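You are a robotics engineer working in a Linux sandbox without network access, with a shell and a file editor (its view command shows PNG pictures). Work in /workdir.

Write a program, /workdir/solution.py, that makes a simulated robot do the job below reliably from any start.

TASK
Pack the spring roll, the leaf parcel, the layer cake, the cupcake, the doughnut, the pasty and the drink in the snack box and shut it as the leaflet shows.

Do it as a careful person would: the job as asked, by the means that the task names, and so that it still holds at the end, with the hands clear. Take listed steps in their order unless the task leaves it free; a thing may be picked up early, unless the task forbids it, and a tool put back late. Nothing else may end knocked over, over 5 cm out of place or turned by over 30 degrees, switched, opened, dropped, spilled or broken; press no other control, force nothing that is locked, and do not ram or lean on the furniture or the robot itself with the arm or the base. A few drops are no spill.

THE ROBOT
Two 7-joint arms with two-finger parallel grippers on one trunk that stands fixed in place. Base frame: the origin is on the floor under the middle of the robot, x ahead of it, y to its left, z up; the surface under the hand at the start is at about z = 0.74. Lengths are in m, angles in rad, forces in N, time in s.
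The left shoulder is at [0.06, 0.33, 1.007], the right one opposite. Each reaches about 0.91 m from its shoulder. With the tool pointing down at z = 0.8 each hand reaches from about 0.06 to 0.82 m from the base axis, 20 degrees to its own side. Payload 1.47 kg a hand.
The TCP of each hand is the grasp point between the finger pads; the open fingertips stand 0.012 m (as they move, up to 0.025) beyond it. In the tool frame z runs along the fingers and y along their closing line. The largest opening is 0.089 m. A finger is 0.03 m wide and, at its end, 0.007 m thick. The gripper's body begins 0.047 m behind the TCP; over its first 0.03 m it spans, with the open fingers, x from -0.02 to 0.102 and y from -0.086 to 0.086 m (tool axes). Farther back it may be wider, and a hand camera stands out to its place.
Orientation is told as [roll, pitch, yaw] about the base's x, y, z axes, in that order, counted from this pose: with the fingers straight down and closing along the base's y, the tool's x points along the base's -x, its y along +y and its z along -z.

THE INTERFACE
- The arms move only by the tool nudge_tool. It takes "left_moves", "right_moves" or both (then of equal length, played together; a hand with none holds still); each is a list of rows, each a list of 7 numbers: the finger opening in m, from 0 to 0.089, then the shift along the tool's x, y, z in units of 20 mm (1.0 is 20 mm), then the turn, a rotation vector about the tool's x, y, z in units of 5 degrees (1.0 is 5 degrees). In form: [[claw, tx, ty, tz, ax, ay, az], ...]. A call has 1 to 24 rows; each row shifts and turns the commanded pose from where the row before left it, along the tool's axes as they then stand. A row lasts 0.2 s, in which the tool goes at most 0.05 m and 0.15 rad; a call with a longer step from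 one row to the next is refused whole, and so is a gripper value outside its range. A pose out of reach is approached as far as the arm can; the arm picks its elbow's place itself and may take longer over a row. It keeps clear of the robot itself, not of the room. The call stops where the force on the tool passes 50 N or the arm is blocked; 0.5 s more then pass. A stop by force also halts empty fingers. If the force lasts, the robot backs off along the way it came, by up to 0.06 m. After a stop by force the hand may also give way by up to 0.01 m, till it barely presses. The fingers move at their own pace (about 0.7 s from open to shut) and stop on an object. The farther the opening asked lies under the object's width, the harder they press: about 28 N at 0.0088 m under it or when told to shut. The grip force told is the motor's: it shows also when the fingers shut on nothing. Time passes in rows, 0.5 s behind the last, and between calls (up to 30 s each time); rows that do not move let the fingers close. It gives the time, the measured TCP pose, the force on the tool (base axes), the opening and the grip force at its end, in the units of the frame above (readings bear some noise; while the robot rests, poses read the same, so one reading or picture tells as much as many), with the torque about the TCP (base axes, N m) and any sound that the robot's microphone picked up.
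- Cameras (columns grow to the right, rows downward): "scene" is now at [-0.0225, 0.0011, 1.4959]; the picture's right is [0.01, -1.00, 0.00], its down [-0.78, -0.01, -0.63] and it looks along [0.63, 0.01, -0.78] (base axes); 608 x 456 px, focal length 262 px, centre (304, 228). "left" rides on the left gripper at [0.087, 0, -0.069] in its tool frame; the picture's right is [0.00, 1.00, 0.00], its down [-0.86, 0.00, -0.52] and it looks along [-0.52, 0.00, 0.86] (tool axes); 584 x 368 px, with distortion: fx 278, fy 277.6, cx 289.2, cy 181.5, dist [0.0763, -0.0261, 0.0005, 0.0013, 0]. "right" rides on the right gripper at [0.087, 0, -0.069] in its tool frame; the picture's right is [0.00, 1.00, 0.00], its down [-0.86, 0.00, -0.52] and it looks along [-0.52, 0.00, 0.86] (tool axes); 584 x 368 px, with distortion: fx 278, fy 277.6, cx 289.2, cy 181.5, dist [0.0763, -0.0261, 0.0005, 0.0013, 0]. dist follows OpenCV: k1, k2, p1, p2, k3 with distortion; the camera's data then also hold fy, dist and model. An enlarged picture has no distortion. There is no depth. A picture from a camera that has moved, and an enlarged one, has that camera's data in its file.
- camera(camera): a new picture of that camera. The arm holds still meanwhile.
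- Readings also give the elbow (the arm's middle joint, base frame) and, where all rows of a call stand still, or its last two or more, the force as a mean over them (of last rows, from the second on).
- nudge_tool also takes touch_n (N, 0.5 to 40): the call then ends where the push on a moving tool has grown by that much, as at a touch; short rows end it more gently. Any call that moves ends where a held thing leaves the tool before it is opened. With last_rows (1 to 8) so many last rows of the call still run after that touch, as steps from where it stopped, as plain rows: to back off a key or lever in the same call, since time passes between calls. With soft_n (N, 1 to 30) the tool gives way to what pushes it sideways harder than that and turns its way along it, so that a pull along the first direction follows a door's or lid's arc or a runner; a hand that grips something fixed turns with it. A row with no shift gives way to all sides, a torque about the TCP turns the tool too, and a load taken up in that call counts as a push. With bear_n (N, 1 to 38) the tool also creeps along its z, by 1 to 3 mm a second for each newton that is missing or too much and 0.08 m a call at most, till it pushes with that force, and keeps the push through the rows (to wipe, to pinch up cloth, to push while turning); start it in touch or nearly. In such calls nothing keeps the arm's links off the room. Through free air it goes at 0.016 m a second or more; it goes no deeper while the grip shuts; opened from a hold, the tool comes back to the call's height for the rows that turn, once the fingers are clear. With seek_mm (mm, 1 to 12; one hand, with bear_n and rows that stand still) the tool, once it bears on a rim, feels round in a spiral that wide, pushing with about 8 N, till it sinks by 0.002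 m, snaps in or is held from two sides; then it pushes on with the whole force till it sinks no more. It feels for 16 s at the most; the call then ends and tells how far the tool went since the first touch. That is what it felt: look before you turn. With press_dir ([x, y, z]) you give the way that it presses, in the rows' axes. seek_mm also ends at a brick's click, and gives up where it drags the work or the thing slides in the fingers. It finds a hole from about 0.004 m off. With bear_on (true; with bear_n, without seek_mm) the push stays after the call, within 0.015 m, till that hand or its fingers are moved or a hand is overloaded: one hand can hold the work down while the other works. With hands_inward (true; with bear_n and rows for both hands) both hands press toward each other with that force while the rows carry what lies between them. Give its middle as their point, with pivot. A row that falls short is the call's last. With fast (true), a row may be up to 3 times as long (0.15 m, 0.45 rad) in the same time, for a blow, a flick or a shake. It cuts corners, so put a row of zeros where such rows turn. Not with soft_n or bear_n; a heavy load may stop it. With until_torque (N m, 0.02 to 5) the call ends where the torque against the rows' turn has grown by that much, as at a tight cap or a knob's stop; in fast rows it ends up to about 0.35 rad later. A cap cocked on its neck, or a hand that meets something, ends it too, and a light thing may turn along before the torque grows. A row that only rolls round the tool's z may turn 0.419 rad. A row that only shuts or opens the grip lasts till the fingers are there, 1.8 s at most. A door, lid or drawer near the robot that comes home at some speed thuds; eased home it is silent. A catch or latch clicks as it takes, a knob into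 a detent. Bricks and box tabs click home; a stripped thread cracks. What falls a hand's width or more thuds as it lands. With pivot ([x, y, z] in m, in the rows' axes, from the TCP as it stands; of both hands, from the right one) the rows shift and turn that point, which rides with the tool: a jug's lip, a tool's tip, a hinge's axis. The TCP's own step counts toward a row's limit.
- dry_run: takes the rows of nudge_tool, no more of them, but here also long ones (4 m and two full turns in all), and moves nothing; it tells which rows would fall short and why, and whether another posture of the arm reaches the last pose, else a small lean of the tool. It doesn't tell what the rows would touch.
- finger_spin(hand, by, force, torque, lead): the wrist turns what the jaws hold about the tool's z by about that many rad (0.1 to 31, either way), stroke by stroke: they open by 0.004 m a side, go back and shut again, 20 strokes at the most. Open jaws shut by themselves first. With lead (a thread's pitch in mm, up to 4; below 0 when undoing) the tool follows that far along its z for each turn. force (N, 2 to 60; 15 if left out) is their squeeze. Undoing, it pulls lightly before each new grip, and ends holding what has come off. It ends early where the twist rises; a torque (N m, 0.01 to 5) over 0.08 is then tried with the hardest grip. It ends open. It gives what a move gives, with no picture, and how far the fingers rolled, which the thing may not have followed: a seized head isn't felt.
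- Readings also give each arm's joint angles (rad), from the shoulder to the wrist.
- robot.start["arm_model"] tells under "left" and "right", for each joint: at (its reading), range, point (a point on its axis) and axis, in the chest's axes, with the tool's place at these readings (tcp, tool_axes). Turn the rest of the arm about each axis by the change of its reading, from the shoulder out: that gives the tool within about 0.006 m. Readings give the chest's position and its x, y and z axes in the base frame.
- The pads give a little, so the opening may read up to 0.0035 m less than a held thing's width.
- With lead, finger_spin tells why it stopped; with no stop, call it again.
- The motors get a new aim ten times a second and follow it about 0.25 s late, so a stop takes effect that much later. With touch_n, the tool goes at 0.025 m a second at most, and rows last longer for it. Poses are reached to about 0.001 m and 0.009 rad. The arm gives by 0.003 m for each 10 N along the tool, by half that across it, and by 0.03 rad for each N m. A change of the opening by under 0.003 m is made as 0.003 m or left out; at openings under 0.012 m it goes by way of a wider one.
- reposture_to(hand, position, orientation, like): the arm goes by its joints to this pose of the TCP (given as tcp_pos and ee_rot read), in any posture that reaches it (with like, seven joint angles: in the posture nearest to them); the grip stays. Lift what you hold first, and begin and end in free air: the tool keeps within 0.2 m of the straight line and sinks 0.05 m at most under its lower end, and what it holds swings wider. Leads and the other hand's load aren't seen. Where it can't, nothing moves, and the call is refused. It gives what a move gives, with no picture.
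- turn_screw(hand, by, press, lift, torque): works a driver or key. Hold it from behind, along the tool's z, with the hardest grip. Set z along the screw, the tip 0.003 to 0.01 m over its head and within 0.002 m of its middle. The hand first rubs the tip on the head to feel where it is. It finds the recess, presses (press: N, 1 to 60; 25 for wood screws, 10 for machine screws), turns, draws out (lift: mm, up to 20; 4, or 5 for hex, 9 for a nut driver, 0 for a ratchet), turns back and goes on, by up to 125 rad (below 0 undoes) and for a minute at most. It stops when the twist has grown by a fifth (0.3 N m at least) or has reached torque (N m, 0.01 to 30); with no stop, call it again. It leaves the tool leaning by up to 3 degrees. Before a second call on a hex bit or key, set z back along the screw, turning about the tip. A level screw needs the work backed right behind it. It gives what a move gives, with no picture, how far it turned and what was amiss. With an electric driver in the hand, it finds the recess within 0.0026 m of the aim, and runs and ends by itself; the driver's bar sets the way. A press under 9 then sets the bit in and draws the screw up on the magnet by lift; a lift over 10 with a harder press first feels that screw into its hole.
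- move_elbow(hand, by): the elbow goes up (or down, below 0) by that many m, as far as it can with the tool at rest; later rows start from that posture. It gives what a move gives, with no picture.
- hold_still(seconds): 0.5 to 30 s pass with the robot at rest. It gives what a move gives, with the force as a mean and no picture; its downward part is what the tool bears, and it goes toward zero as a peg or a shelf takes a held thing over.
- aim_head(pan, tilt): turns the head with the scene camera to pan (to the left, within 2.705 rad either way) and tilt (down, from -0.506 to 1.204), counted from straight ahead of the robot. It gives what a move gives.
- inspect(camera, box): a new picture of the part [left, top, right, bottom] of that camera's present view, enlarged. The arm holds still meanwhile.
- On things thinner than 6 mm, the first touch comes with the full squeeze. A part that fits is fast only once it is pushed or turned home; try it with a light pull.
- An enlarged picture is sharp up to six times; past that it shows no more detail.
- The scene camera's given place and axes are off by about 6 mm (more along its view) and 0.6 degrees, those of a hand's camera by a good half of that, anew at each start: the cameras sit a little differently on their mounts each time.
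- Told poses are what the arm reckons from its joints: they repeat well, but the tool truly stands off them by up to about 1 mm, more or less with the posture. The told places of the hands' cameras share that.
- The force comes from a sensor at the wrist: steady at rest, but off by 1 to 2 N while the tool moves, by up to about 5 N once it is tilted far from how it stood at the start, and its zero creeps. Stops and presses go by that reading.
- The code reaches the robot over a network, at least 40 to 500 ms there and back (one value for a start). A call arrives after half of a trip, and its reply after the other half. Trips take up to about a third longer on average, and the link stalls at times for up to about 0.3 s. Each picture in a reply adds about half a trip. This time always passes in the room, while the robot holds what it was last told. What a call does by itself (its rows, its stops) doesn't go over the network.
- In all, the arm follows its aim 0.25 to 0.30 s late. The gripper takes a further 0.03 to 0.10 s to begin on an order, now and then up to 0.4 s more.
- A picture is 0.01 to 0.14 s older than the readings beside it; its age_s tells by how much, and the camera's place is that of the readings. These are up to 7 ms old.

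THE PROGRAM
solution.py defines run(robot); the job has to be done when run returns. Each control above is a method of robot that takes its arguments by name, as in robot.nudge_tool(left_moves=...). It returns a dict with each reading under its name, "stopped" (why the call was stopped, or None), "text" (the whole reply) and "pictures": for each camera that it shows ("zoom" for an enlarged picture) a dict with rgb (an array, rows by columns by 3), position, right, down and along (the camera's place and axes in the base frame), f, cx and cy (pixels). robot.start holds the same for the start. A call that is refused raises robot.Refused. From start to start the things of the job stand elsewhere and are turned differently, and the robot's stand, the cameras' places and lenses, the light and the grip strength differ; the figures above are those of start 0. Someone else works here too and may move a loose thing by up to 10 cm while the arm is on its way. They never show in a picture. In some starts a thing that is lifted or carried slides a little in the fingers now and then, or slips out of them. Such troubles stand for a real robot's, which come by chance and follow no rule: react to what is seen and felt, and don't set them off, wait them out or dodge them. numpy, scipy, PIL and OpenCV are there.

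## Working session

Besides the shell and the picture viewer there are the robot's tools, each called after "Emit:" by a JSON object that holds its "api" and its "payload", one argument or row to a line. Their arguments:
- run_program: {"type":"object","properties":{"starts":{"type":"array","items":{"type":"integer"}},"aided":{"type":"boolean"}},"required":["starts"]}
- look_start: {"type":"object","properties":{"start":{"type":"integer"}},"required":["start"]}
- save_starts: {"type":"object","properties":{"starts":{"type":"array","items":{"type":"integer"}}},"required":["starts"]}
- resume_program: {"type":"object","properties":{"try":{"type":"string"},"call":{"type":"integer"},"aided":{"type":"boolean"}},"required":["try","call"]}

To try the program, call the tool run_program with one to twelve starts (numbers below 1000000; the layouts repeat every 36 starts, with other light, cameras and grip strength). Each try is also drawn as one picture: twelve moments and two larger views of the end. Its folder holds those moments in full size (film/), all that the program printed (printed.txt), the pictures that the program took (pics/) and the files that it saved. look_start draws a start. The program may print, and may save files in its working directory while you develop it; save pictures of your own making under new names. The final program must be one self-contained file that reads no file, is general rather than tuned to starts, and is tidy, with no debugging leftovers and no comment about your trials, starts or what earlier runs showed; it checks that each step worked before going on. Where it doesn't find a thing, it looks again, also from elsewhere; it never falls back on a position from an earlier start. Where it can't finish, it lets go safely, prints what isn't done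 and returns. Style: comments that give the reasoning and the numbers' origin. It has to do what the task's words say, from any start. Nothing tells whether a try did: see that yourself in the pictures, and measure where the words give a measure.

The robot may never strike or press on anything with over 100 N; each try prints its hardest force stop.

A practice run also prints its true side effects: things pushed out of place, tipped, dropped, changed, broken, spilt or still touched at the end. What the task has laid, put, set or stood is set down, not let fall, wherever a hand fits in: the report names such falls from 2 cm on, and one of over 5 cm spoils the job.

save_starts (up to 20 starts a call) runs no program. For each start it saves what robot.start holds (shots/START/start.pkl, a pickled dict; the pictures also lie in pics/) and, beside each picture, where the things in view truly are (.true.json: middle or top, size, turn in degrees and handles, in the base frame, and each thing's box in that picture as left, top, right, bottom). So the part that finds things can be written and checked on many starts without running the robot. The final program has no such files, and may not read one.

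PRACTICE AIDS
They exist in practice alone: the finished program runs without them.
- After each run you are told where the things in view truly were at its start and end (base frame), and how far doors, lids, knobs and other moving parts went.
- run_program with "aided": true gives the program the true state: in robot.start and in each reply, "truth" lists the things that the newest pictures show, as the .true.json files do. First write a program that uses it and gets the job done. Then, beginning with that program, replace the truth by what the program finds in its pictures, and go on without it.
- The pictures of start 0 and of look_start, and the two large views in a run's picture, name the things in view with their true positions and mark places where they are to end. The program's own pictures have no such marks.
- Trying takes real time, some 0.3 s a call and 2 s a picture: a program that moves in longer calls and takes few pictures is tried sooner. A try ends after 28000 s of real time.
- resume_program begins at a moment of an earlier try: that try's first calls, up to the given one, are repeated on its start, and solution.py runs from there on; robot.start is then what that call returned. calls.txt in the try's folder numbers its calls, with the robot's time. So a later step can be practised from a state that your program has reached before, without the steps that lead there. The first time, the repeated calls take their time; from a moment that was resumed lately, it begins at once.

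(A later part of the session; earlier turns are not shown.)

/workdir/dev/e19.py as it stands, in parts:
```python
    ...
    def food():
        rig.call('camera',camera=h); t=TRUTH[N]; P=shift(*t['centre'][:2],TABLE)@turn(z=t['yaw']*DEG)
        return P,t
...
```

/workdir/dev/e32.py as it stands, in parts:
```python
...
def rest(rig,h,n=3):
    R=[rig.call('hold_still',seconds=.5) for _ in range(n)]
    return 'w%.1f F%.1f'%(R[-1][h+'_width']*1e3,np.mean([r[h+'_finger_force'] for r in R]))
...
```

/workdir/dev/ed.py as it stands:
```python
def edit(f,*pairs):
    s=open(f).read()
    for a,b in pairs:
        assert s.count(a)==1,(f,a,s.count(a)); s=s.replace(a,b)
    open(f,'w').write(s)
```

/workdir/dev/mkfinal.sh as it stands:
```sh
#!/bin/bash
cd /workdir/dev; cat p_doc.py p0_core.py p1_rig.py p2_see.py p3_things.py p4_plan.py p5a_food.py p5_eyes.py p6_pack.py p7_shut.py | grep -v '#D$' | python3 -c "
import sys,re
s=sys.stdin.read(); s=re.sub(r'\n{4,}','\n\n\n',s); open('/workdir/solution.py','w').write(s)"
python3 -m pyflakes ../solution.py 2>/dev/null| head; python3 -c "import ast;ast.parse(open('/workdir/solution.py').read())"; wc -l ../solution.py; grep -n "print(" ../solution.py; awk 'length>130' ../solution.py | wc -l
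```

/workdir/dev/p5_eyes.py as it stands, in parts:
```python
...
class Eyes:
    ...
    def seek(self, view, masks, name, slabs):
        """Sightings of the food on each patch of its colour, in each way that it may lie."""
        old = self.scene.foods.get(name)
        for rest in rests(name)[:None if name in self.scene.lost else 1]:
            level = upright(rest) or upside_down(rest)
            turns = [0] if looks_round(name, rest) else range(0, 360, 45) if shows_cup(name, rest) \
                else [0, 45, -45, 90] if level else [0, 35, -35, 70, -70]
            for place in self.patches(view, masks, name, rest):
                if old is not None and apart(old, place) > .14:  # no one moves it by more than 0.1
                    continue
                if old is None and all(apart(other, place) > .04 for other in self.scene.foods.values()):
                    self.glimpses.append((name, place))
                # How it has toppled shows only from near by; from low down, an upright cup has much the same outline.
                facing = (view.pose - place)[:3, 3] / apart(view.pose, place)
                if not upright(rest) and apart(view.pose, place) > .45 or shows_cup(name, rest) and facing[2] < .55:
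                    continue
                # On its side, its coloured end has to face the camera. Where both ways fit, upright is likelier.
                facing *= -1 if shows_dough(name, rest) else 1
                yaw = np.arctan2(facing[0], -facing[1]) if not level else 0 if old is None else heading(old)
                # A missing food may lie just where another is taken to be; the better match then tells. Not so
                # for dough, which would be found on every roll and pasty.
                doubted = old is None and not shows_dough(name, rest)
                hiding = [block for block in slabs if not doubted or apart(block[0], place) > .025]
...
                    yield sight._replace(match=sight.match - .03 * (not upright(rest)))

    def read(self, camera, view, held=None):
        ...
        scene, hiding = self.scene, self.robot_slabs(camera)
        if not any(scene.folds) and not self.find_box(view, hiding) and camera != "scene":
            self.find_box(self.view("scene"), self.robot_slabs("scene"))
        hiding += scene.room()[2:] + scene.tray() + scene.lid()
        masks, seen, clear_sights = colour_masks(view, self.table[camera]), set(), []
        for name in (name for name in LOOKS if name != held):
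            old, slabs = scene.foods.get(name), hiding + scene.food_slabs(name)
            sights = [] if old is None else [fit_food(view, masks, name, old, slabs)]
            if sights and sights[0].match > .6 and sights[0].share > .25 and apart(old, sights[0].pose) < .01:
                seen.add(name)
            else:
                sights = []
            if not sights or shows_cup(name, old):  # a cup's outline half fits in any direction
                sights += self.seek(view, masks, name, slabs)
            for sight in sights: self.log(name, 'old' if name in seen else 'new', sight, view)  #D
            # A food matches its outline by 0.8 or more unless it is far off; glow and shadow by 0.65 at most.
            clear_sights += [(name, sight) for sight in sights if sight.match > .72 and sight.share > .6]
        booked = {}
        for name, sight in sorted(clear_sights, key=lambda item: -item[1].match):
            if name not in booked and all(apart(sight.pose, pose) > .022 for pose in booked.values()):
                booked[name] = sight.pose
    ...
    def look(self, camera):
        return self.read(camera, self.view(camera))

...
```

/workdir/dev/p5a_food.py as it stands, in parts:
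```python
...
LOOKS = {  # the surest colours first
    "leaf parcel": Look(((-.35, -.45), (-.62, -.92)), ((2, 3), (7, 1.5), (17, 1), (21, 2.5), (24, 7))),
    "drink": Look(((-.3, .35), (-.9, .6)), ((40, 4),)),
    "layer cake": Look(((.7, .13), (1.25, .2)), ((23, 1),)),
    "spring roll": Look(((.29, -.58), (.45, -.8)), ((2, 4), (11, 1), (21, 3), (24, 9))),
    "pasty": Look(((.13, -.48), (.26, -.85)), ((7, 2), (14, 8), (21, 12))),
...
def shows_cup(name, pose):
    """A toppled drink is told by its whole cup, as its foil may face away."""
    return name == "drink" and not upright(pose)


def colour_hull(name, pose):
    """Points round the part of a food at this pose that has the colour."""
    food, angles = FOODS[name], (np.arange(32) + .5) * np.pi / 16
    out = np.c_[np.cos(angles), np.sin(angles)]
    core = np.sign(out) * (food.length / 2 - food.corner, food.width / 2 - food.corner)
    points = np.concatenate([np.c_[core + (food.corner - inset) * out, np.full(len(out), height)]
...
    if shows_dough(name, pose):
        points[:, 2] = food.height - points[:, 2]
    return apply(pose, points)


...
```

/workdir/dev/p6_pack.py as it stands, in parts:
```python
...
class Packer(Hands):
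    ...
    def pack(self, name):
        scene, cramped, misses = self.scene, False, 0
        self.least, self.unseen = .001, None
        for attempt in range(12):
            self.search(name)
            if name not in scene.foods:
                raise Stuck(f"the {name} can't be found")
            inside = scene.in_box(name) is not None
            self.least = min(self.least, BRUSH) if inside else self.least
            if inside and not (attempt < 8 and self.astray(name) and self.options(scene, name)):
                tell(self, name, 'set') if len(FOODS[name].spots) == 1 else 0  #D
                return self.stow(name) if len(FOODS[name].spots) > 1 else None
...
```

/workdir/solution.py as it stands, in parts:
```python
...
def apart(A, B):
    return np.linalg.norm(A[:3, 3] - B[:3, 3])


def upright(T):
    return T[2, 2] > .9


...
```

Emit:
{"api": "resume_program", "payload": {
  "try": "073_start5",
  "call": 83,
  "aided": true
}}

```text
start 5: the program ran to its end; ended at 674 s after 288 calls; force stops 0; side effects: none; picture: runs/076_start5/film.png
truly, at the start (base frame, m): spring roll middle [0.308, -0.084, 0.753], turned -122.0 degrees; snack box inside top [0.559, 0.01, 0.742], turned -90.0 degrees; leaf parcel middle [0.649, -0.147, 0.752], turned 27.0 degrees; layer cake middle [0.53, -0.191, 0.752], turned -103.0 degrees; cupcake middle [0.561, 0.36, 0.759], turned 19.0 degrees; doughnut middle [0.437, 0.213, 0.751], turned 57.0 degrees; drink middle [0.807, 0.262, 0.76], turned 5.0 degrees; snack box middle [0.555, 0.01, 0.741], turned -90.0 degrees; snack box left lid wing middle [0.628, 0.135, 0.886], turned to 0.0 degrees (shut 90.0, open 0.0); snack box left wall top middle [0.555, 0.114, 0.811], turned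 to 90.0 degrees (shut 90.0, open 0.0); snack box right lid wing middle [0.629, -0.114, 0.886], turned to 0.0 degrees (shut 90.0, open 0.0); snack box tuck flap middle [0.629, 0.01, 0.988], turned to 0.0 degrees (shut 90.0, open 0.0); snack box left front ear middle [0.515, 0.114, 0.774], turned to 89.6 degrees (shut 90.0, open 0.0); snack box right wall top middle [0.555, -0.094, 0.811], turned to 90.0 degrees (shut 90.0, open 0.0); snack box left outer wall middle [0.555, 0.116, 0.776], turned to 89.6 degrees (shut 90.0, open 0.0); snack box left inner wall middle [0.555, 0.111, 0.776], turned to 90.0 degrees (shut 90.0, open 0.0)
truly, at the end (base frame, m): spring roll middle [0.308, -0.084, 0.753], turned -122.0 degrees; snack box inside top [0.519, 0.009, 0.742], turned -90.0 degrees; leaf parcel middle [0.649, -0.147, 0.752], turned 27.0 degrees; layer cake middle [0.53, -0.191, 0.752], turned -103.0 degrees; cupcake middle [0.558, -0.019, 0.761], turned 17.0 degrees; doughnut middle [0.437, 0.213, 0.751], turned 57.0 degrees; drink middle [0.488, -0.018, 0.762], turned 150.0 degrees; snack box middle [0.515, 0.009, 0.741], turned -90.0 degrees; snack box lid middle [0.588, 0.009, 0.883], turned to -0.2 degrees (shut 90.0, open 0.0); snack box right wall top middle [0.514, -0.094, 0.811], turned to 90.0 degrees (shut 90.0, open 0.0); snack box front wall middle [0.441, 0.01, 0.776], turned to 90.0 degrees (shut 90.0, open 0.0); snack box right inner wall middle [0.514, -0.092, 0.776], turned to 90.0 degrees (shut 90.0, open 0.0); snack box right outer wall middle [0.514, -0.097, 0.776], turned to 89.6 degrees (shut 90.0, open 0.0); snack box right lid wing middle [0.588, -0.116, 0.886], turned to -0.0 degrees (shut 90.0, open 0.0); snack box tuck flap middle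 [0.589, 0.009, 0.988], turned to -0.0 degrees (shut 90.0, open 0.0); snack box back wall middle [0.588, 0.009, 0.776], turned to 90.0 degrees (shut 90.0, open 0.0)
truly, parts that move: snack box left lid wing turns from 90 (shut) to 0 (open) degrees: 0 at the start, 0 to 0 on the way, -0 at the end; snack box left wall top turns from 90 (shut) to 0 (open) degrees: 90 at the start, 90 to 90.2 on the way, 90.2 at the end; snack box right lid wing turns from 90 (shut) to 0 (open) degrees: 0 at the start, 0 to 0 on the way, -0 at the end; snack box tuck flap turns from 90 (shut) to 0 (open) degrees: 0 at the start, 0 to 0 on the way, -0 at the end; snack box left front ear turns from 90 (shut) to 0 (open) degrees: 89.6 at the start, 89.6 to 89.7 on the way, 89.6 at the end; snack box right wall top turns from 90 (shut) to 0 (open) degrees: 90 at the start, 90 to 90 on the way, 90 at the end; snack box left outer wall turns from 90 (shut) to 0 (open) degrees: 89.6 at the start, 89.6 to 90 on the way, 89.7 at the end; snack box left inner wall turns from 90 (shut) to 0 (open) degrees: 90 at the start, 90 to 90.1 on the way, 90.1 at the end
  found cupc [0.05  0.381 0.023] z0.3 in 99s
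   no route
  found cupc [0.05  0.381 0.023] z0.3 in 0s
   no route
  found cupc [0.05  0.381 0.023] z0.3 in 0s
   no route
  found cupc [0.05  0.381 0.023] z0.3 in 0s
cupca l 7.9 3.2 aside
   moved at stage 1 False 0.0
  found cupc [0.051 0.386 0.023] z0.3 in 0s
cupca l 7.9 3.2 aside
  found cupc [-0.19   0.091  0.023] z0.3 in 0s
cupca l 2.4 0.5 aside
cupca l 0.6 0.0 ok s p t396
END [ 0.043 -0.027  0.021] tilt 0
  found drin [0.273 0.315 0.024] z0.2 in 72s
drink l 7.0 5.0 aside
   moved at stage 0 True 0.029
  found drin [0.271 0.314 0.024] z0.2 in 0s
   no route
  found drin [0.271 0.314 0.024] z0.2 in 0s
drink l 5.1 0.8 aside
   moved at stage 0 True 0.026
  found drin [0.275 0.313 0.02 ] z-1.0 in 0s
drink room [-0.04  0.  ] []
  found drin [0.275 0.313 0.02 ] z-1.0 in 0s
drink l 6.8 4.8 aside
   moved at stage 0 True 0.026
  found drin [0.272 0.315 0.024] z0.2 in 0s
drink l 6.9 5.0 aside
  found drin [-0.237  0.089  0.024] z0.2 in 0s
drink r 3.4 1.2 aside
drink r 0.5 0.0 ok s t670
END [-0.067 -0.028  0.022] tilt 0
```

```bash
cd /workdir/dev; python3 - <<'E'
from ed import edit
edit('p5_eyes.py',('sight.match - .03 * (not upright(rest))','sight.match - .03 * (1 - rest[2, 2])'),
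('Where both ways fit, upright is likelier.','Where several rests fit, the least tilted wins.'))
edit('p6_pack.py',('for attempt in range(12):','for attempt in range(16):'))
E
./mkfinal.sh; awk 'length>124' ../solution.py; diff final_v1.py ../solution.py
```

```text
1763 ../solution.py
1359:                print(f"The {name} slipped out of the fingers and fell.")
1761:        print(f"Stopped, as {trouble}. Not packed: {', '.join(left_out) or 'nothing'}. The box isn't shut.")
1763:        print("All seven are in the box, and it is shut.")
0
464c464,465
< TOPPLED = {"layer cake": [(90, .015)], "cupcake": [(75, .018)], "doughnut": [(90, .027), (180, .021)], "drink": [(79, .02)]}
---
> TOPPLED = {"layer cake": [(90, .015)], "cupcake": [(75, .018)], "doughnut": [(90, .027), (180, .021)],
>            "drink": [(79, .02), (180, .04)]}
512c513
<         """The table, the wall at its right end and the other job's things on its left, each with a margin."""
---
>         """The table, the wall at its right end, and on its left the other job's rack, basket and leaflet."""
514,515c515,517
<                  slab(self.bench, (-2, -1, -1), (2, -.55, 2)),
<                  slab(self.bench, (-.4, .4, 0), (.5, 1.5, .09)), slab(self.bench, (.18, .46, 0), (.5, 1.5, .38))]
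---
>                  slab(self.bench, (-2, -1, -1), (2, -.55, 2))]
>         slabs += [slab(self.bench, (u, v, 0), (.5, 1.5, top))
>                   for u, v, top in ((-.085, .4, .02), (-.078, .4, .06), (-.04, .4, .09), (.18, .46, .38))]
689a692
> CUP = Look((-.15, .19), ((0, 7.5), (40, .5), (40, 4)))  # the drink's whole cup; the last ring is the foil's
699a703,710
> def filled(pixels):
>     """These pixels without specks, thin fringes and holes."""
>     mask, opened = np.zeros(pixels.shape, np.float32), cv2.morphologyEx(np.uint8(pixels), cv2.MORPH_OPEN, np.ones((3, 3)))
>     for blob in cv2.findContours(opened, cv2.RETR_EXTERNAL, cv2.CHAIN_APPROX_SIMPLE)[0]:
>         cv2.fillConvexPoly(mask, cv2.convexHull(blob), 1)
>     return mask
> 
> 
701c712
<     """For each food, the pixels whose tint is nearest to its line, without specks, thin fringes and holes."""
---
>     """For each food, the pixels whose tint is nearest to its line; for "cup", all that are at least a pale blue."""
706c717
<     nearest, masks = np.argmin(distances, 0), {}
---
>     nearest = np.where(view.frame > .99, np.argmin(distances, 0), len(LOOKS))
713,718c724,725
<     for number, name in enumerate(LOOKS):
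<         mask = cv2.morphologyEx(np.uint8(nearest == number), cv2.MORPH_OPEN, np.ones((3, 3)))
<         masks[name] = np.zeros(mask.shape, np.float32)
<         for blob in cv2.findContours(mask, cv2.RETR_EXTERNAL, cv2.CHAIN_APPROX_SIMPLE)[0]:
<             cv2.fillConvexPoly(masks[name], cv2.convexHull(blob), 1)
<     return masks
---
>     blue = (tint / CUP.tints > [.5, .6]).all(2) & (view.rgb[..., 2] > 40) & (view.frame > .99)
>     return {"cup": filled(blue), **{name: filled(nearest == number) for number, name in enumerate(LOOKS)}}
725a733,737
> def shows_cup(name, pose):
>     """A toppled drink is told by its whole cup, as its foil may face away."""
>     return name == "drink" and not upright(pose)
> 
> 
732c744
<                              for height, inset in np.divide(LOOKS[name].profile, 1000)])
---
>                              for height, inset in np.divide((CUP if shows_cup(name, pose) else LOOKS[name]).profile, 1000)])
741c753
<     return np.maximum(masks["spring roll"], masks["pasty"]) if both else masks[name]
---
>     return np.maximum(masks["spring roll"], masks["pasty"]) if both else masks["cup" if shows_cup(name, pose) else name]
770c782
<     clear &= colour | (view.sample(sum(masks.values()) - mask, patch) < .1)
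---
>     clear &= colour | (view.sample(sum(map(masks.get, LOOKS)) - mask, patch) < .1)
790a803,807
>     agree = shape & colour
>     if shows_cup(name, guess):  # its foil has to show where it faces the camera, and only there
>         ring = np.float32(figure(place)[-32:])
>         foil = (outside(GRID, ring) < 0) & (cv2.contourArea(ring, oriented=True) > 0)
>         agree &= foil == (view.sample(masks[name], patch) > .5)
792c809
<                     (shape & colour).sum() / max(((shape & clear) | colour).sum(), 1),
---
>                     agree.sum() / max(((shape & clear) | colour).sum(), 1),
829a847
>         self.glimpses = []  # (name, place): where a missing food's colour has shown
902c920,921
<         likely = (size > .15 * food.length * food.width) & (u > -.36) & (u < .45) & (v > -.56) & (v < .4)
---
>         likely = (size > .15 * food.length * food.width) & (u > -.36) & (u < .45) & (v > -.56)
>         likely &= v < np.where(u < -.085, .9, .4)  # a food may roll in front of the other job's things
910c929,930
<             turns = [0] if looks_round(name, rest) else np.array([0, 45, -45, 90] if level else [0, 35, -35, 70, -70]) * DEG
---
>             turns = [0] if looks_round(name, rest) else range(0, 360, 45) if shows_cup(name, rest) \
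>                 else [0, 45, -45, 90] if level else [0, 35, -35, 70, -70]
914,915c934,941
<                 # On its side, its coloured end has to face the camera. Where both ways fit, upright is likelier.
<                 facing = (view.pose - place)[:3, 3] / apart(view.pose, place) * (-1 if shows_dough(name, rest) else 1)
---
>                 if old is None and all(apart(other, place) > .04 for other in self.scene.foods.values()):
>                     self.glimpses.append((name, place))
>                 # How it has toppled shows only from near by; from low down, an upright cup has much the same outline.
>                 facing = (view.pose - place)[:3, 3] / apart(view.pose, place)
>                 if not upright(rest) and apart(view.pose, place) > .45 or shows_cup(name, rest) and facing[2] < .55:
>                     continue
>                 # On its side, its coloured end has to face the camera. Where several rests fit, the least tilted wins.
>                 facing *= -1 if shows_dough(name, rest) else 1
917,921c943,949
<                 # A missing food may lie just where another is taken to be; the better match then tells.
<                 hiding = [block for block in slabs if old is not None or apart(block[0], place) > .025]
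<                 sight = fit_food(view, masks, name, place @ turn(z=yaw) @ rest, hiding, turns)
<                 if level or facing @ sight.pose[:3, 2] > .3:
<                     yield sight._replace(match=sight.match - .03 * (not upright(rest)))
---
>                 # A missing food may lie just where another is taken to be; the better match then tells. Not so
>                 # for dough, which would be found on every roll and pasty.
>                 doubted = old is None and not shows_dough(name, rest)
>                 hiding = [block for block in slabs if not doubted or apart(block[0], place) > .025]
>                 sight = fit_food(view, masks, name, place @ turn(z=yaw) @ rest, hiding, np.radians(turns))
>                 if level or shows_cup(name, rest) or facing @ sight.pose[:3, 2] > .3:
>                     yield sight._replace(match=sight.match - .03 * (1 - rest[2, 2]))
936c964,966
<                 sights = list(self.seek(view, masks, name, slabs))
---
>                 sights = []
>             if not sights or shows_cup(name, old):  # a cup's outline half fits in any direction
>                 sights += self.seek(view, masks, name, slabs)
1078c1108
<     yaws = range(0, 360, 30) if upside_down(pose) else [90]
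---
>     yaws, height = (range(0, 360, 30), food.height / 2) if upside_down(pose) else ([90], (food.tips + food.height) / 2)
1080c1110
<         T = shift(z=(food.tips + food.height) / 2) @ turn(z=yaw * DEG) @ turn(y=pitch * DEG) @ turn(z=about * DEG) @ DOWN
---
>         T = shift(z=height) @ turn(z=yaw * DEG) @ turn(y=pitch * DEG) @ turn(z=about * DEG) @ DOWN
1083a1114,1117
>     # Where there's no room for that, it is first fetched into the open by its top and its foot.
>     for lean, about in () if upside_down(pose) else product((0, -20, 20, -40, 40), (180, 0)):
>         T = shift(z=food.height / 2) @ turn(x=-90 * DEG) @ turn(y=lean * DEG) @ turn(z=about * DEG) @ DOWN
>         yield Grip(T @ shift(z=.002 - tip_depth(food.height)), 90 * DEG, food.height, 0, food.height + .016, 5)
1129c1163,1164
<         scene.bench = scene.box
---
>         if apart(scene.bench, scene.box) < .04:  # else someone has moved it since the first sight
>             scene.bench = scene.box
1138,1141c1173,1178
<     def search(self, *names):
<         """Looks from more and more places until these foods are found: behind the box, in it, and round it;
<         then from the far side of each, for one that has toppled away from the robot."""
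<         places = [self.scene.box @ shift(*place) for place in ((.2, .06), (.2, -.1), (-.01, 0))]
---
>     def lookouts(self, names):
>         """The hand's yaws and the places to look at; None is for the head's camera. First behind the box, in it and
>         round it. A toppled food may face away, so next come all sides of where its colour showed most often, and
>         then the far side of each place."""
>         self.eyes.glimpses.clear()
>         places = [None] + [self.scene.box @ shift(*place) for place in ((.2, .06), (.2, -.1), (-.01, 0))]
1143c1180,1190
<         for yaws, place in product((range(-90, 91, 30), range(120, 241, 30)), [None] + places):
---
>         places += [self.scene.bench @ shift(-.18, v) for v in (.45, .65)]
>         for yaws in (range(-90, 91, 30), range(120, 241, 30)):
>             yield from product([yaws], places)
>             hints = [place for name, place in self.eyes.glimpses if name in set(names) - set(self.scene.foods)]
>             if hints:
>                 likeliest = max(hints, key=lambda place: sum(apart(place, other) < .04 for other in hints))
>                 yield from (([yaw], likeliest) for yaw in range(0, 360, 45))
> 
>     def search(self, *names):
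>         """Looks from more and more places until these foods are found."""
>         for yaws, place in self.lookouts(names):
1458c1505
<         for attempt in range(12):
---
>         for attempt in range(16):
```

```bash
cd /workdir/dev; python3 - <<'E'
from ed import edit
edit('p5_eyes.py',('''            if sights and sights[0].match > .6 and sights[0].share > .25 and apart(old, sights[0].pose) < .01:
                seen.add(name)
            else:
                sights = []
''','''            sights = [sight for sight in sights if sight.match > .6 and sight.share > .25 and apart(old, sight.pose) < .01]
            if sights:
                seen.add(name)
'''))
edit('p5a_food.py',('''    mask, opened = np.zeros(pixels.shape, np.float32), cv2.morphologyEx(np.uint8(pixels), cv2.MORPH_OPEN, np.ones((3, 3)))
''','''    opened = cv2.morphologyEx(np.uint8(pixels), cv2.MORPH_OPEN, np.ones((3, 3)))
    mask = np.zeros(pixels.shape, np.float32)
'''),('''    points = np.concatenate([np.c_[core + (food.corner - inset) * out, np.full(len(out), height)]
                             for height, inset in np.divide((CUP if shows_cup(name, pose) else LOOKS[name]).profile, 1000)])
''','''    look = CUP if shows_cup(name, pose) else LOOKS[name]
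    points = np.concatenate([np.c_[core + (food.corner - inset) * out, np.full(len(out), height)]
                             for height, inset in np.divide(look.profile, 1000)])
'''))
E
./mkfinal.sh; awk 'length>124' ../solution.py; cp ../solution.py final_v2.py
```

```text
1764 ../solution.py
1360:                print(f"The {name} slipped out of the fingers and fell.")
1762:        print(f"Stopped, as {trouble}. Not packed: {', '.join(left_out) or 'nothing'}. The box isn't shut.")
1764:        print("All seven are in the box, and it is shut.")
0
```

Emit:
{"api": "run_program", "payload": {
  "starts": [96,97,98,99,100,101]
}}

```text
start 96: the program ran to its end; ended at 643 s after 362 calls; force stops 0; side effects: none; picture: runs/077_start96/film.png
truly, at the start (base frame, m): spring roll middle [0.559, -0.326, 0.753], turned 12.0 degrees; snack box inside top [0.609, -0.14, 0.742], turned -90.0 degrees; leaf parcel middle [0.739, -0.056, 0.752], turned 169.0 degrees; layer cake middle [0.496, -0.472, 0.752], turned 177.0 degrees; cupcake middle [0.445, -0.111, 0.759], turned -7.0 degrees; doughnut middle [0.576, 0.095, 0.751], turned -103.0 degrees; drink middle [0.709, 0.062, 0.76], turned 123.0 degrees; snack box middle [0.605, -0.14, 0.741], turned -90.0 degrees; snack box right lid wing middle [0.679, -0.265, 0.886], turned to 0.0 degrees (shut 90.0, open 0.0); snack box right wall top middle [0.605, -0.244, 0.811], turned to 90.0 degrees (shut 90.0, open 0.0); snack box right front ear middle [0.565, -0.244, 0.774], turned to 89.6 degrees (shut 90.0, open 0.0); snack box tuck flap middle [0.679, -0.14, 0.988], turned to 0.0 degrees (shut 90.0, open 0.0); snack box right outer wall middle [0.605, -0.246, 0.776], turned to 89.6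 degrees (shut 90.0, open 0.0); snack box right inner wall middle [0.605, -0.241, 0.776], turned to 90.0 degrees (shut 90.0, open 0.0); snack box lid middle [0.679, -0.14, 0.883], turned to 0.0 degrees (shut 90.0, open 0.0); snack box left wall top middle [0.605, -0.036, 0.811], turned to 90.0 degrees (shut 90.0, open 0.0)
truly, at the end (base frame, m): spring roll middle [0.592, -0.067, 0.755], turned 180.0 degrees; doughnut middle [0.65, -0.116, 0.753], turned -161.0 degrees; pasty middle [0.581, -0.121, 0.752], turned 179.0 degrees; snack box middle [0.609, -0.14, 0.741], turned -90.0 degrees; short teal divider middle [0.535, 0.355, 0.768], turned -90.0 degrees; long white divider middle [0.575, 0.355, 0.768], turned -90.0 degrees; snack box right front ear middle [0.568, -0.243, 0.775], turned to 89.6 degrees (shut 90.0, open 0.0); snack box right wall top middle [0.608, -0.244, 0.811], turned to 90.0 degrees (shut 90.0, open 0.0); divider rack middle [0.575, 0.355, 0.75], turned -90.0 degrees; long white divider middle [0.615, 0.355, 0.768], turned -90.0 degrees; snack box right lid wing middle [0.606, -0.238, 0.782], turned to 88.6 degrees (shut 90.0, open 0.0); snack box right outer wall middle [0.608, -0.246, 0.776], turned to 89.6 degrees (shut 90.0, open 0.0); snack box front wall middle [0.535, -0.139, 0.776], turned to 89.2 degrees (shut 90.0, open 0.0); snack box tuck flap middle [0.537, -0.139, 0.775], turned to 89.4 degrees (shut 90.0, open 0.0); snack box lid middle [0.609, -0.14, 0.809], turned to 90.3 degrees (shut 90.0, open 0.0); pink gift box middle [0.62, 0.58, 0.763], turned -90.0 degrees
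truly, parts that move: snack box right lid wing turns from 90 (shut) to 0 (open) degrees: 0 at the start, -0.3 to 95 on the way, 88.6 at the end; snack box right wall top turns from 90 (shut) to 0 (open) degrees: 90 at the start, 89.7 to 90.1 on the way, 90 at the end; snack box right front ear turns from 90 (shut) to 0 (open) degrees: 89.6 at the start, 89.6 to 89.7 on the way, 89.6 at the end; snack box tuck flap turns from 90 (shut) to 0 (open) degrees: 0 at the start, 0 to 128.1 on the way, 89.4 at the end; snack box right outer wall turns from 90 (shut) to 0 (open) degrees: 89.6 at the start, 89.6 to 89.9 on the way, 89.6 at the end; snack box right inner wall turns from 90 (shut) to 0 (open) degrees: 90 at the start, 90 to 90.6 on the way, 90.1 at the end; snack box lid turns from 90 (shut) to 0 (open) degrees: 0 at the start, -0.4 to 90.3 on the way, 90.3 at the end; snack box left wall top turns from 90 (shut) to 0 (open) degrees: 90 at the start, 89.7 to 90 on the way, 89.8 at the end
All seven are in the box, and it is shut.

start 97: the program ran to its end; ended at 750 s after 400 calls; force stops 0; side effects: snack pasty is still touched; snack pasty was dropped, not set down; pasty was let fall 24 cm into its place; picture: runs/077_start97/film.png
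truly, at the start (base frame, m): spring roll middle [0.346, -0.208, 0.753], turned 108.0 degrees; snack box inside top [0.559, -0.09, 0.742], turned -90.0 degrees; leaf parcel middle [0.65, -0.263, 0.752], turned -11.0 degrees; layer cake middle [0.606, -0.421, 0.752], turned -145.0 degrees; cupcake middle [0.569, 0.2, 0.759], turned -163.0 degrees; drink middle [0.746, 0.204, 0.76], turned 91.0 degrees; snack box middle [0.555, -0.09, 0.741], turned -90.0 degrees; snack box left lid wing middle [0.628, 0.035, 0.886], turned to 0.0 degrees (shut 90.0, open 0.0); snack box left wall top middle [0.555, 0.014, 0.811], turned to 90.0 degrees (shut 90.0, open 0.0); snack box left front ear middle [0.515, 0.014, 0.774], turned to 89.6 degrees (shut 90.0, open 0.0); snack box tuck flap middle [0.629, -0.09, 0.988], turned to 0.0 degrees (shut 90.0, open 0.0); snack box left outer wall middle [0.555, 0.016, 0.776], turned to 89.6 degrees (shut 90.0, open 0.0); snack box left inner wall middle [0.555, 0.011, 0.776], turned to 90.0 degrees (shut 90.0, open 0.0); snack box right lid wing middle [0.629, -0.214, 0.886], turned to 0.0 degrees (shut 90.0, open 0.0); snack box right wall top middle [0.555, -0.194, 0.811], turned to 90.0 degrees (shut 90.0, open 0.0); snack box lid middle [0.629, -0.09, 0.883], turned to 0.0 degrees (shut 90.0, open 0.0)
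truly, at the end (base frame, m): spring roll middle [0.379, -0.015, 0.755], turned 179.0 degrees; snack box inside top [0.399, -0.089, 0.742], turned -90.0 degrees; leaf parcel middle [0.431, -0.159, 0.754], turned -1.0 degrees; layer cake middle [0.362, -0.161, 0.754], turned 1.0 degrees; cupcake middle [0.438, -0.117, 0.761], turned 149.0 degrees; doughnut middle [0.438, -0.063, 0.753], turned -49.0 degrees; pasty middle [0.092, -0.022, 0.75], turned -101.0 degrees; drink middle [0.746, 0.204, 0.76], turned 91.0 degrees; snack box middle [0.395, -0.089, 0.741], turned -90.0 degrees; short teal divider middle [0.485, 0.405, 0.768], turned -90.0 degrees; snack box right lid wing middle [0.468, -0.214, 0.886], turned to 0.0 degrees (shut 90.0, open 0.0); long white divider middle [0.525, 0.405, 0.768], turned -90.0 degrees; long white divider middle [0.565, 0.405, 0.768], turned -90.0 degrees; pink gift box middle [0.57, 0.63, 0.763], turned -90.0 degrees; divider rack middle [0.525, 0.405, 0.75], turned -90.0 degrees; snack box tuck flap middle [0.469, -0.09, 0.988], turned to -0.0 degrees (shut 90.0, open 0.0)
truly, parts that move: snack box left lid wing turns from 90 (shut) to 0 (open) degrees: 0 at the start, 0 to 0 on the way, -0 at the end; snack box left wall top turns from 90 (shut) to 0 (open) degrees: 90 at the start, 89.9 to 90.2 on the way, 90.2 at the end; snack box left front ear turns from 90 (shut) to 0 (open) degrees: 89.6 at the start, 89.6 to 89.7 on the way, 89.6 at the end; snack box tuck flap turns from 90 (shut) to 0 (open) degrees: 0 at the start, 0 to 0 on the way, -0 at the end; snack box left outer wall turns from 90 (shut) to 0 (open) degrees: 89.6 at the start, 89.6 to 89.9 on the way, 89.7 at the end; snack box left inner wall turns from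 90 (shut) to 0 (open) degrees: 90 at the start, 89.9 to 90.2 on the way, 90.2 at the end; snack box right lid wing turns from 90 (shut) to 0 (open) degrees: 0 at the start, 0 to 0 on the way, 0 at the end; snack box right wall top turns from 90 (shut) to 0 (open) degrees: 90 at the start, 90 to 90.5 on the way, 90.4 at the end
The pasty slipped out of the fingers and fell.
The pasty slipped out of the fingers and fell.
Stopped, as the pasty can't be found. Not packed: pasty, drink. The box isn't shut.

start 98: the program ran to its end; ended at 764 s after 365 calls; force stops 0; side effects: none; picture: runs/077_start98/film.png
truly, at the start (base frame, m): spring roll middle [0.55, -0.181, 0.753], turned 121.0 degrees; snack box inside top [0.609, 0.01, 0.742], turned -90.0 degrees; leaf parcel middle [0.675, -0.192, 0.752], turned 14.0 degrees; layer cake middle [0.461, -0.138, 0.752], turned 57.0 degrees; cupcake middle [0.54, 0.258, 0.759], turned -156.0 degrees; doughnut middle [0.737, 0.14, 0.751], turned -40.0 degrees; pasty middle [0.826, 0.335, 0.75], turned 95.0 degrees; snack box middle [0.605, 0.01, 0.741], turned -90.0 degrees; snack box left lid wing middle [0.679, 0.135, 0.886], turned to 0.0 degrees (shut 90.0, open 0.0); snack box left wall top middle [0.605, 0.114, 0.811], turned to 90.0 degrees (shut 90.0, open 0.0); snack box right wall top middle [0.605, -0.094, 0.811], turned to 90.0 degrees (shut 90.0, open 0.0); snack box right front ear middle [0.565, -0.094, 0.774], turned to 89.6 degrees (shut 90.0, open 0.0); snack box left front ear middle [0.565, 0.114, 0.774], turned to 89.6 degrees (shut 90.0, open 0.0); snack box right lid wing middle [0.679, -0.115, 0.886], turned to 0.0 degrees (shut 90.0, open 0.0); snack box left outer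 wall middle [0.605, 0.116, 0.776], turned to 89.6 degrees (shut 90.0, open 0.0); snack box left inner wall middle [0.605, 0.111, 0.776], turned to 90.0 degrees (shut 90.0, open 0.0)
truly, at the end (base frame, m): spring roll middle [0.59, 0.083, 0.755], turned 180.0 degrees; snack box inside top [0.61, 0.009, 0.742], turned -91.0 degrees; doughnut middle [0.648, 0.036, 0.753], turned -51.0 degrees; pasty middle [0.579, 0.028, 0.752], turned 0.0 degrees; snack box middle [0.606, 0.009, 0.741], turned -91.0 degrees; short teal divider middle [0.535, 0.505, 0.768], turned -90.0 degrees; long white divider middle [0.575, 0.505, 0.768], turned -90.0 degrees; divider rack middle [0.575, 0.505, 0.75], turned -90.0 degrees; long white divider middle [0.615, 0.505, 0.768], turned -90.0 degrees; snack box right wall top middle [0.605, -0.094, 0.811], turned to 90.7 degrees (shut 90.0, open 0.0); snack box left wall top middle [0.608, 0.113, 0.811], turned to 89.9 degrees (shut 90.0, open 0.0); snack box left lid wing middle [0.605, 0.108, 0.783], turned to 88.6 degrees (shut 90.0, open 0.0); snack box left outer wall middle [0.608, 0.115, 0.776], turned to 89.6 degrees (shut 90.0, open 0.0); snack box left inner wall middle [0.608, 0.111, 0.776], turned to 90.0 degrees (shut 90.0, open 0.0)
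truly, parts that move: snack box left lid wing turns from 90 (shut) to 0 (open) degrees: 0 at the start, 0 to 94.1 on the way, 88.6 at the end; snack box left wall top turns from 90 (shut) to 0 (open) degrees: 90 at the start, 89.8 to 90.1 on the way, 89.9 at the end; snack box right wall top turns from 90 (shut) to 0 (open) degrees: 90 at the start, 89.9 to 90.9 on the way, 90.7 at the end; snack box right front ear turns from 90 (shut) to 0 (open) degrees: 89.6 at the start, 89.6 to 89.7 on the way, 89.6 at the end; snack box left front ear turns from 90 (shut) to 0 (open) degrees: 89.6 at the start, 89.6 to 89.7 on the way, 89.6 at the end; snack box right lid wing turns from 90 (shut) to 0 (open) degrees: 0 at the start, -0.3 to 94.4 on the way, 88.7 at the end; snack box left outer wall turns from 90 (shut) to 0 (open) degrees: 89.6 at the start, 89.6 to 89.9 on the way, 89.6 at the end; snack box left inner wall turns from 90 (shut) to 0 (open) degrees: 90 at the start, 89.8 to 90.3 on the way, 90 at the end
All seven are in the box, and it is shut.

start 99: the program ran to its end; ended at 654 s after 358 calls; force stops 0; side effects: none; picture: runs/077_start99/film.png
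truly, at the start (base frame, m): snack box inside top [0.609, 0.01, 0.742], turned -90.0 degrees; leaf parcel middle [0.747, -0.239, 0.752], turned 79.0 degrees; layer cake middle [0.374, -0.135, 0.752], turned -91.0 degrees; cupcake middle [0.729, 0.304, 0.759], turned 123.0 degrees; doughnut middle [0.739, 0.187, 0.751], turned 178.0 degrees; pasty middle [0.414, 0.053, 0.75], turned -148.0 degrees; drink middle [0.504, 0.285, 0.76], turned -103.0 degrees; snack box middle [0.605, 0.01, 0.741], turned -90.0 degrees; snack box right lid wing middle [0.679, -0.115, 0.886], turned to 0.0 degrees (shut 90.0, open 0.0); snack box right wall top middle [0.605, -0.094, 0.811], turned to 90.0 degrees (shut 90.0, open 0.0); snack box right front ear middle [0.565, -0.094, 0.774], turned to 89.6 degrees (shut 90.0, open 0.0); snack box right outer wall middle [0.605, -0.096, 0.776], turned to 89.6 degrees (shut 90.0, open 0.0); snack box right inner wall middle [0.605, -0.091, 0.776], turned to 90.0 degrees (shut 90.0, open 0.0); snack box right back ear middle [0.645, -0.094, 0.774], turned to 89.6 degrees (shut 90.0, open 0.0); snack box tuck flap middle [0.679, 0.01, 0.988], turned to 0.0 degrees (shut 90.0, open 0.0); snack box left lid wing middle [0.679, 0.135, 0.886], turned to 0.0 degrees (shut 90.0, open 0.0)
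truly, at the end (base frame, m): spring roll middle [0.591, 0.083, 0.755], turned 179.0 degrees; doughnut middle [0.648, 0.037, 0.753], turned 122.0 degrees; pasty middle [0.581, 0.029, 0.752], turned -1.0 degrees; snack box middle [0.607, 0.009, 0.741], turned -90.0 degrees; short teal divider middle [0.535, 0.505, 0.768], turned -90.0 degrees; long white divider middle [0.575, 0.505, 0.768], turned -90.0 degrees; divider rack middle [0.575, 0.505, 0.75], turned -90.0 degrees; long white divider middle [0.615, 0.505, 0.768], turned -90.0 degrees; snack box right wall top middle [0.607, -0.094, 0.811], turned to 89.8 degrees (shut 90.0, open 0.0); snack box left wall top middle [0.607, 0.113, 0.811], turned to 90.4 degrees (shut 90.0, open 0.0); snack box left lid wing middle [0.605, 0.108, 0.783], turned to 88.5 degrees (shut 90.0, open 0.0); snack box left outer wall middle [0.607, 0.115, 0.776], turned to 89.6 degrees (shut 90.0, open 0.0); snack box left inner wall middle [0.607, 0.111, 0.776], turned to 89.6 degrees (shut 90.0, open 0.0)
truly, parts that move: snack box right lid wing turns from 90 (shut) to 0 (open) degrees: 0 at the start, 0 to 94.5 on the way, 89 at the end; snack box right wall top turns from 90 (shut) to 0 (open) degrees: 90 at the start, 89.7 to 90 on the way, 89.8 at the end; snack box right front ear turns from 90 (shut) to 0 (open) degrees: 89.6 at the start, 89.6 to 89.6 on the way, 89.6 at the end; snack box right outer wall turns from 90 (shut) to 0 (open) degrees: 89.6 at the start, 89.6 to 89.6 on the way, 89.6 at the end; snack box right inner wall turns from 90 (shut) to 0 (open) degrees: 90 at the start, 89.7 to 90 on the way, 89.7 at the end; snack box right back ear turns from 90 (shut) to 0 (open) degrees: 89.6 at the start, 89.6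 to 89.6 on the way, 89.6 at the end; snack box tuck flap turns from 90 (shut) to 0 (open) degrees: 0 at the start, 0 to 125.4 on the way, 89.7 at the end; snack box left lid wing turns from 90 (shut) to 0 (open) degrees: 0 at the start, -0.1 to 94.4 on the way, 88.5 at the end
All seven are in the box, and it is shut.

start 100: the program ran to its end; ended at 788 s after 404 calls; force stops 0; side effects: none; picture: runs/077_start100/film.png
truly, at the start (base frame, m): snack box inside top [0.609, -0.14, 0.742], turned -90.0 degrees; leaf parcel middle [0.702, -0.351, 0.752], turned -98.0 degrees; layer cake middle [0.547, -0.329, 0.752], turned 147.0 degrees; cupcake middle [0.615, 0.198, 0.759], turned 88.0 degrees; doughnut middle [0.547, 0.079, 0.751], turned -170.0 degrees; pasty middle [0.767, -0.025, 0.75], turned -150.0 degrees; drink middle [0.809, 0.064, 0.76], turned -126.0 degrees; snack box middle [0.605, -0.14, 0.741], turned -90.0 degrees; snack box right wall top middle [0.605, -0.244, 0.811], turned to 90.0 degrees (shut 90.0, open 0.0); snack box right front ear middle [0.565, -0.243, 0.774], turned to 89.6 degrees (shut 90.0, open 0.0); snack box right lid wing middle [0.679, -0.264, 0.886], turned to 0.0 degrees (shut 90.0, open 0.0); snack box front wall middle [0.532, -0.14, 0.776], turned to 90.0 degrees (shut 90.0, open 0.0); snack box tuck flap middle [0.679, -0.14, 0.988], turned to 0.0 degrees (shut 90.0, open 0.0); snack box right outer wall middle [0.605, -0.246, 0.776], turned to 89.6 degrees (shut 90.0, open 0.0); snack box right inner wall middle [0.605, -0.241, 0.776], turned to 90.0 degrees (shut 90.0, open 0.0); snack box left wall top middle [0.605, -0.036, 0.811], turned to 90.0 degrees (shut 90.0, open 0.0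)
truly, at the end (base frame, m): spring roll middle [0.594, -0.067, 0.755], turned 0.0 degrees; snack box inside top [0.616, -0.14, 0.742], turned -91.0 degrees; doughnut middle [0.654, -0.113, 0.753], turned 89.0 degrees; pasty middle [0.585, -0.121, 0.752], turned 179.0 degrees; snack box middle [0.612, -0.14, 0.741], turned -91.0 degrees; short teal divider middle [0.535, 0.355, 0.768], turned -90.0 degrees; snack box right front ear middle [0.57, -0.244, 0.775], turned to 89.6 degrees (shut 90.0, open 0.0); long white divider middle [0.575, 0.355, 0.768], turned -90.0 degrees; snack box right wall top middle [0.61, -0.244, 0.811], turned to 90.5 degrees (shut 90.0, open 0.0); snack box front wall middle [0.538, -0.14, 0.776], turned to 89.2 degrees (shut 90.0, open 0.0); snack box tuck flap middle [0.54, -0.14, 0.777], turned to 90.0 degrees (shut 90.0, open 0.0); divider rack middle [0.575, 0.355, 0.75], turned -90.0 degrees; snack box right lid wing middle [0.608, -0.239, 0.783], turned to 88.6 degrees (shut 90.0, open 0.0); snack box right outer wall middle [0.61, -0.246, 0.776], turned to 89.6 degrees (shut 90.0, open 0.0); long white divider middle [0.615, 0.355, 0.768], turned -90.0 degrees; snack box lid middle [0.611, -0.14, 0.81], turned to 89.7 degrees (shut 90.0, open 0.0)
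truly, parts that move: snack box right wall top turns from 90 (shut) to 0 (open) degrees: 90 at the start, 90 to 90.7 on the way, 90.5 at the end; snack box right front ear turns from 90 (shut) to 0 (open) degrees: 89.6 at the start, 89.6 to 89.6 on the way, 89.6 at the end; snack box right lid wing turns from 90 (shut) to 0 (open) degrees: 0 at the start, 0 to 94.4 on the way, 88.6 at the end; snack box front wall turns from 90 (shut) to 0 (open) degrees: 90 at the start, 89.2 to 90 on the way, 89.2 at the end; snack box tuck flap turns from 90 (shut) to 0 (open) degrees: 0 at the start, 0 to 125.7 on the way, 90 at the end; snack box right outer wall turns from 90 (shut) to 0 (open) degrees: 89.6 at the start, 89.6 to 89.7 on the way, 89.6 at the end; snack box right inner wall turns from 90 (shut) to 0 (open) degrees: 90 at the start, 89.6 to 90.1 on the way, 89.6 at the end; snack box left wall top turns from 90 (shut) to 0 (open) degrees: 90 at the start, 89.9 to 90.2 on the way, 90 at the end
All seven are in the box, and it is shut.

start 101: the program ran to its end; ended at 581 s after 347 calls; force stops 0; side effects: none; picture: runs/077_start101/film.png
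truly, at the start (base frame, m): spring roll middle [0.539, -0.289, 0.753], turned 93.0 degrees; snack box inside top [0.559, 0.01, 0.742], turned -90.0 degrees; leaf parcel middle [0.503, -0.134, 0.752], turned -159.0 degrees; layer cake middle [0.623, -0.161, 0.752], turned 157.0 degrees; cupcake middle [0.514, 0.241, 0.759], turned -55.0 degrees; drink middle [0.736, 0.299, 0.76], turned -63.0 degrees; snack box middle [0.555, 0.01, 0.741], turned -90.0 degrees; snack box right lid wing middle [0.629, -0.114, 0.886], turned to 0.0 degrees (shut 90.0, open 0.0); snack box tuck flap middle [0.629, 0.01, 0.988], turned to 0.0 degrees (shut 90.0, open 0.0); snack box right wall top middle [0.555, -0.094, 0.811], turned to 90.0 degrees (shut 90.0, open 0.0); snack box left lid wing middle [0.628, 0.135, 0.886], turned to 0.0 degrees (shut 90.0, open 0.0); snack box right front ear middle [0.515, -0.093, 0.774], turned to 89.6 degrees (shut 90.0, open 0.0); snack box lid middle [0.629, 0.01, 0.883], turned to 0.0 degrees (shut 90.0, open 0.0); snack box right outer wall middle [0.555, -0.096, 0.776], turned to 89.6 degrees (shut 90.0, open 0.0); snack box right inner wall middle [0.555, -0.091, 0.776], turned to 90.0 degrees (shut 90.0, open 0.0); snack box left wall top middle [0.555, 0.114, 0.811], turned to 90.0 degrees (shut 90.0, open 0.0)
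truly, at the end (base frame, m): spring roll middle [0.541, 0.083, 0.755], turned -180.0 degrees; doughnut middle [0.599, 0.035, 0.753], turned -4.0 degrees; pasty middle [0.533, 0.027, 0.752], turned 180.0 degrees; snack box middle [0.559, 0.009, 0.741], turned -91.0 degrees; short teal divider middle [0.485, 0.505, 0.768], turned -90.0 degrees; long white divider middle [0.525, 0.505, 0.768], turned -90.0 degrees; snack box left wall top middle [0.56, 0.113, 0.811], turned to 89.9 degrees (shut 90.0, open 0.0); snack box right wall top middle [0.558, -0.094, 0.811], turned to 90.1 degrees (shut 90.0, open 0.0); divider rack middle [0.525, 0.505, 0.75], turned -90.0 degrees; long white divider middle [0.565, 0.505, 0.768], turned -90.0 degrees; snack box left lid wing middle [0.558, 0.107, 0.783], turned to 88.7 degrees (shut 90.0, open 0.0); snack box left outer wall middle [0.56, 0.115, 0.776], turned to 89.6 degrees (shut 90.0, open 0.0); snack box left inner wall middle [0.56, 0.11, 0.776], turned to 89.9 degrees (shut 90.0, open 0.0); snack box front wall middle [0.485, 0.01, 0.776], turned to 89.2 degrees (shut 90.0, open 0.0); snack box tuck flap middle [0.487, 0.01, 0.777], turned to 89.9 degrees (shut 90.0, open 0.0); snack box lid middle [0.559, 0.009, 0.81], turned to 89.8 degrees (shut 90.0, open 0.0)
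truly, parts that move: snack box right lid wing turns from 90 (shut) to 0 (open) degrees: 0 at the start, -0.3 to 94.1 on the way, 88.6 at the end; snack box tuck flap turns from 90 (shut) to 0 (open) degrees: 0 at the start, 0 to 127.1 on the way, 89.9 at the end; snack box right wall top turns from 90 (shut) to 0 (open) degrees: 90 at the start, 90 to 90.3 on the way, 90.1 at the end; snack box left lid wing turns from 90 (shut) to 0 (open) degrees: 0 at the start, 0 to 94.6 on the way, 88.7 at the end; snack box right front ear turns from 90 (shut) to 0 (open) degrees: 89.6 at the start, 89.6 to 89.7 on the way, 89.6 at the end; snack box lid turns from 90 (shut) to 0 (open) degrees: 0 at the start, -0.2 to 89.8 on the way, 89.8 at the end; snack box right outer wall turns from 90 (shut) to 0 (open) degrees: 89.6 at the start, 89.6 to 90 on the way, 89.7 at the end; snack box right inner wall turns from 90 (shut) to 0 (open) degrees: 90 at the start, 89.9 to 90.1 on the way, 90 at the end
All seven are in the box, and it is shut.
```

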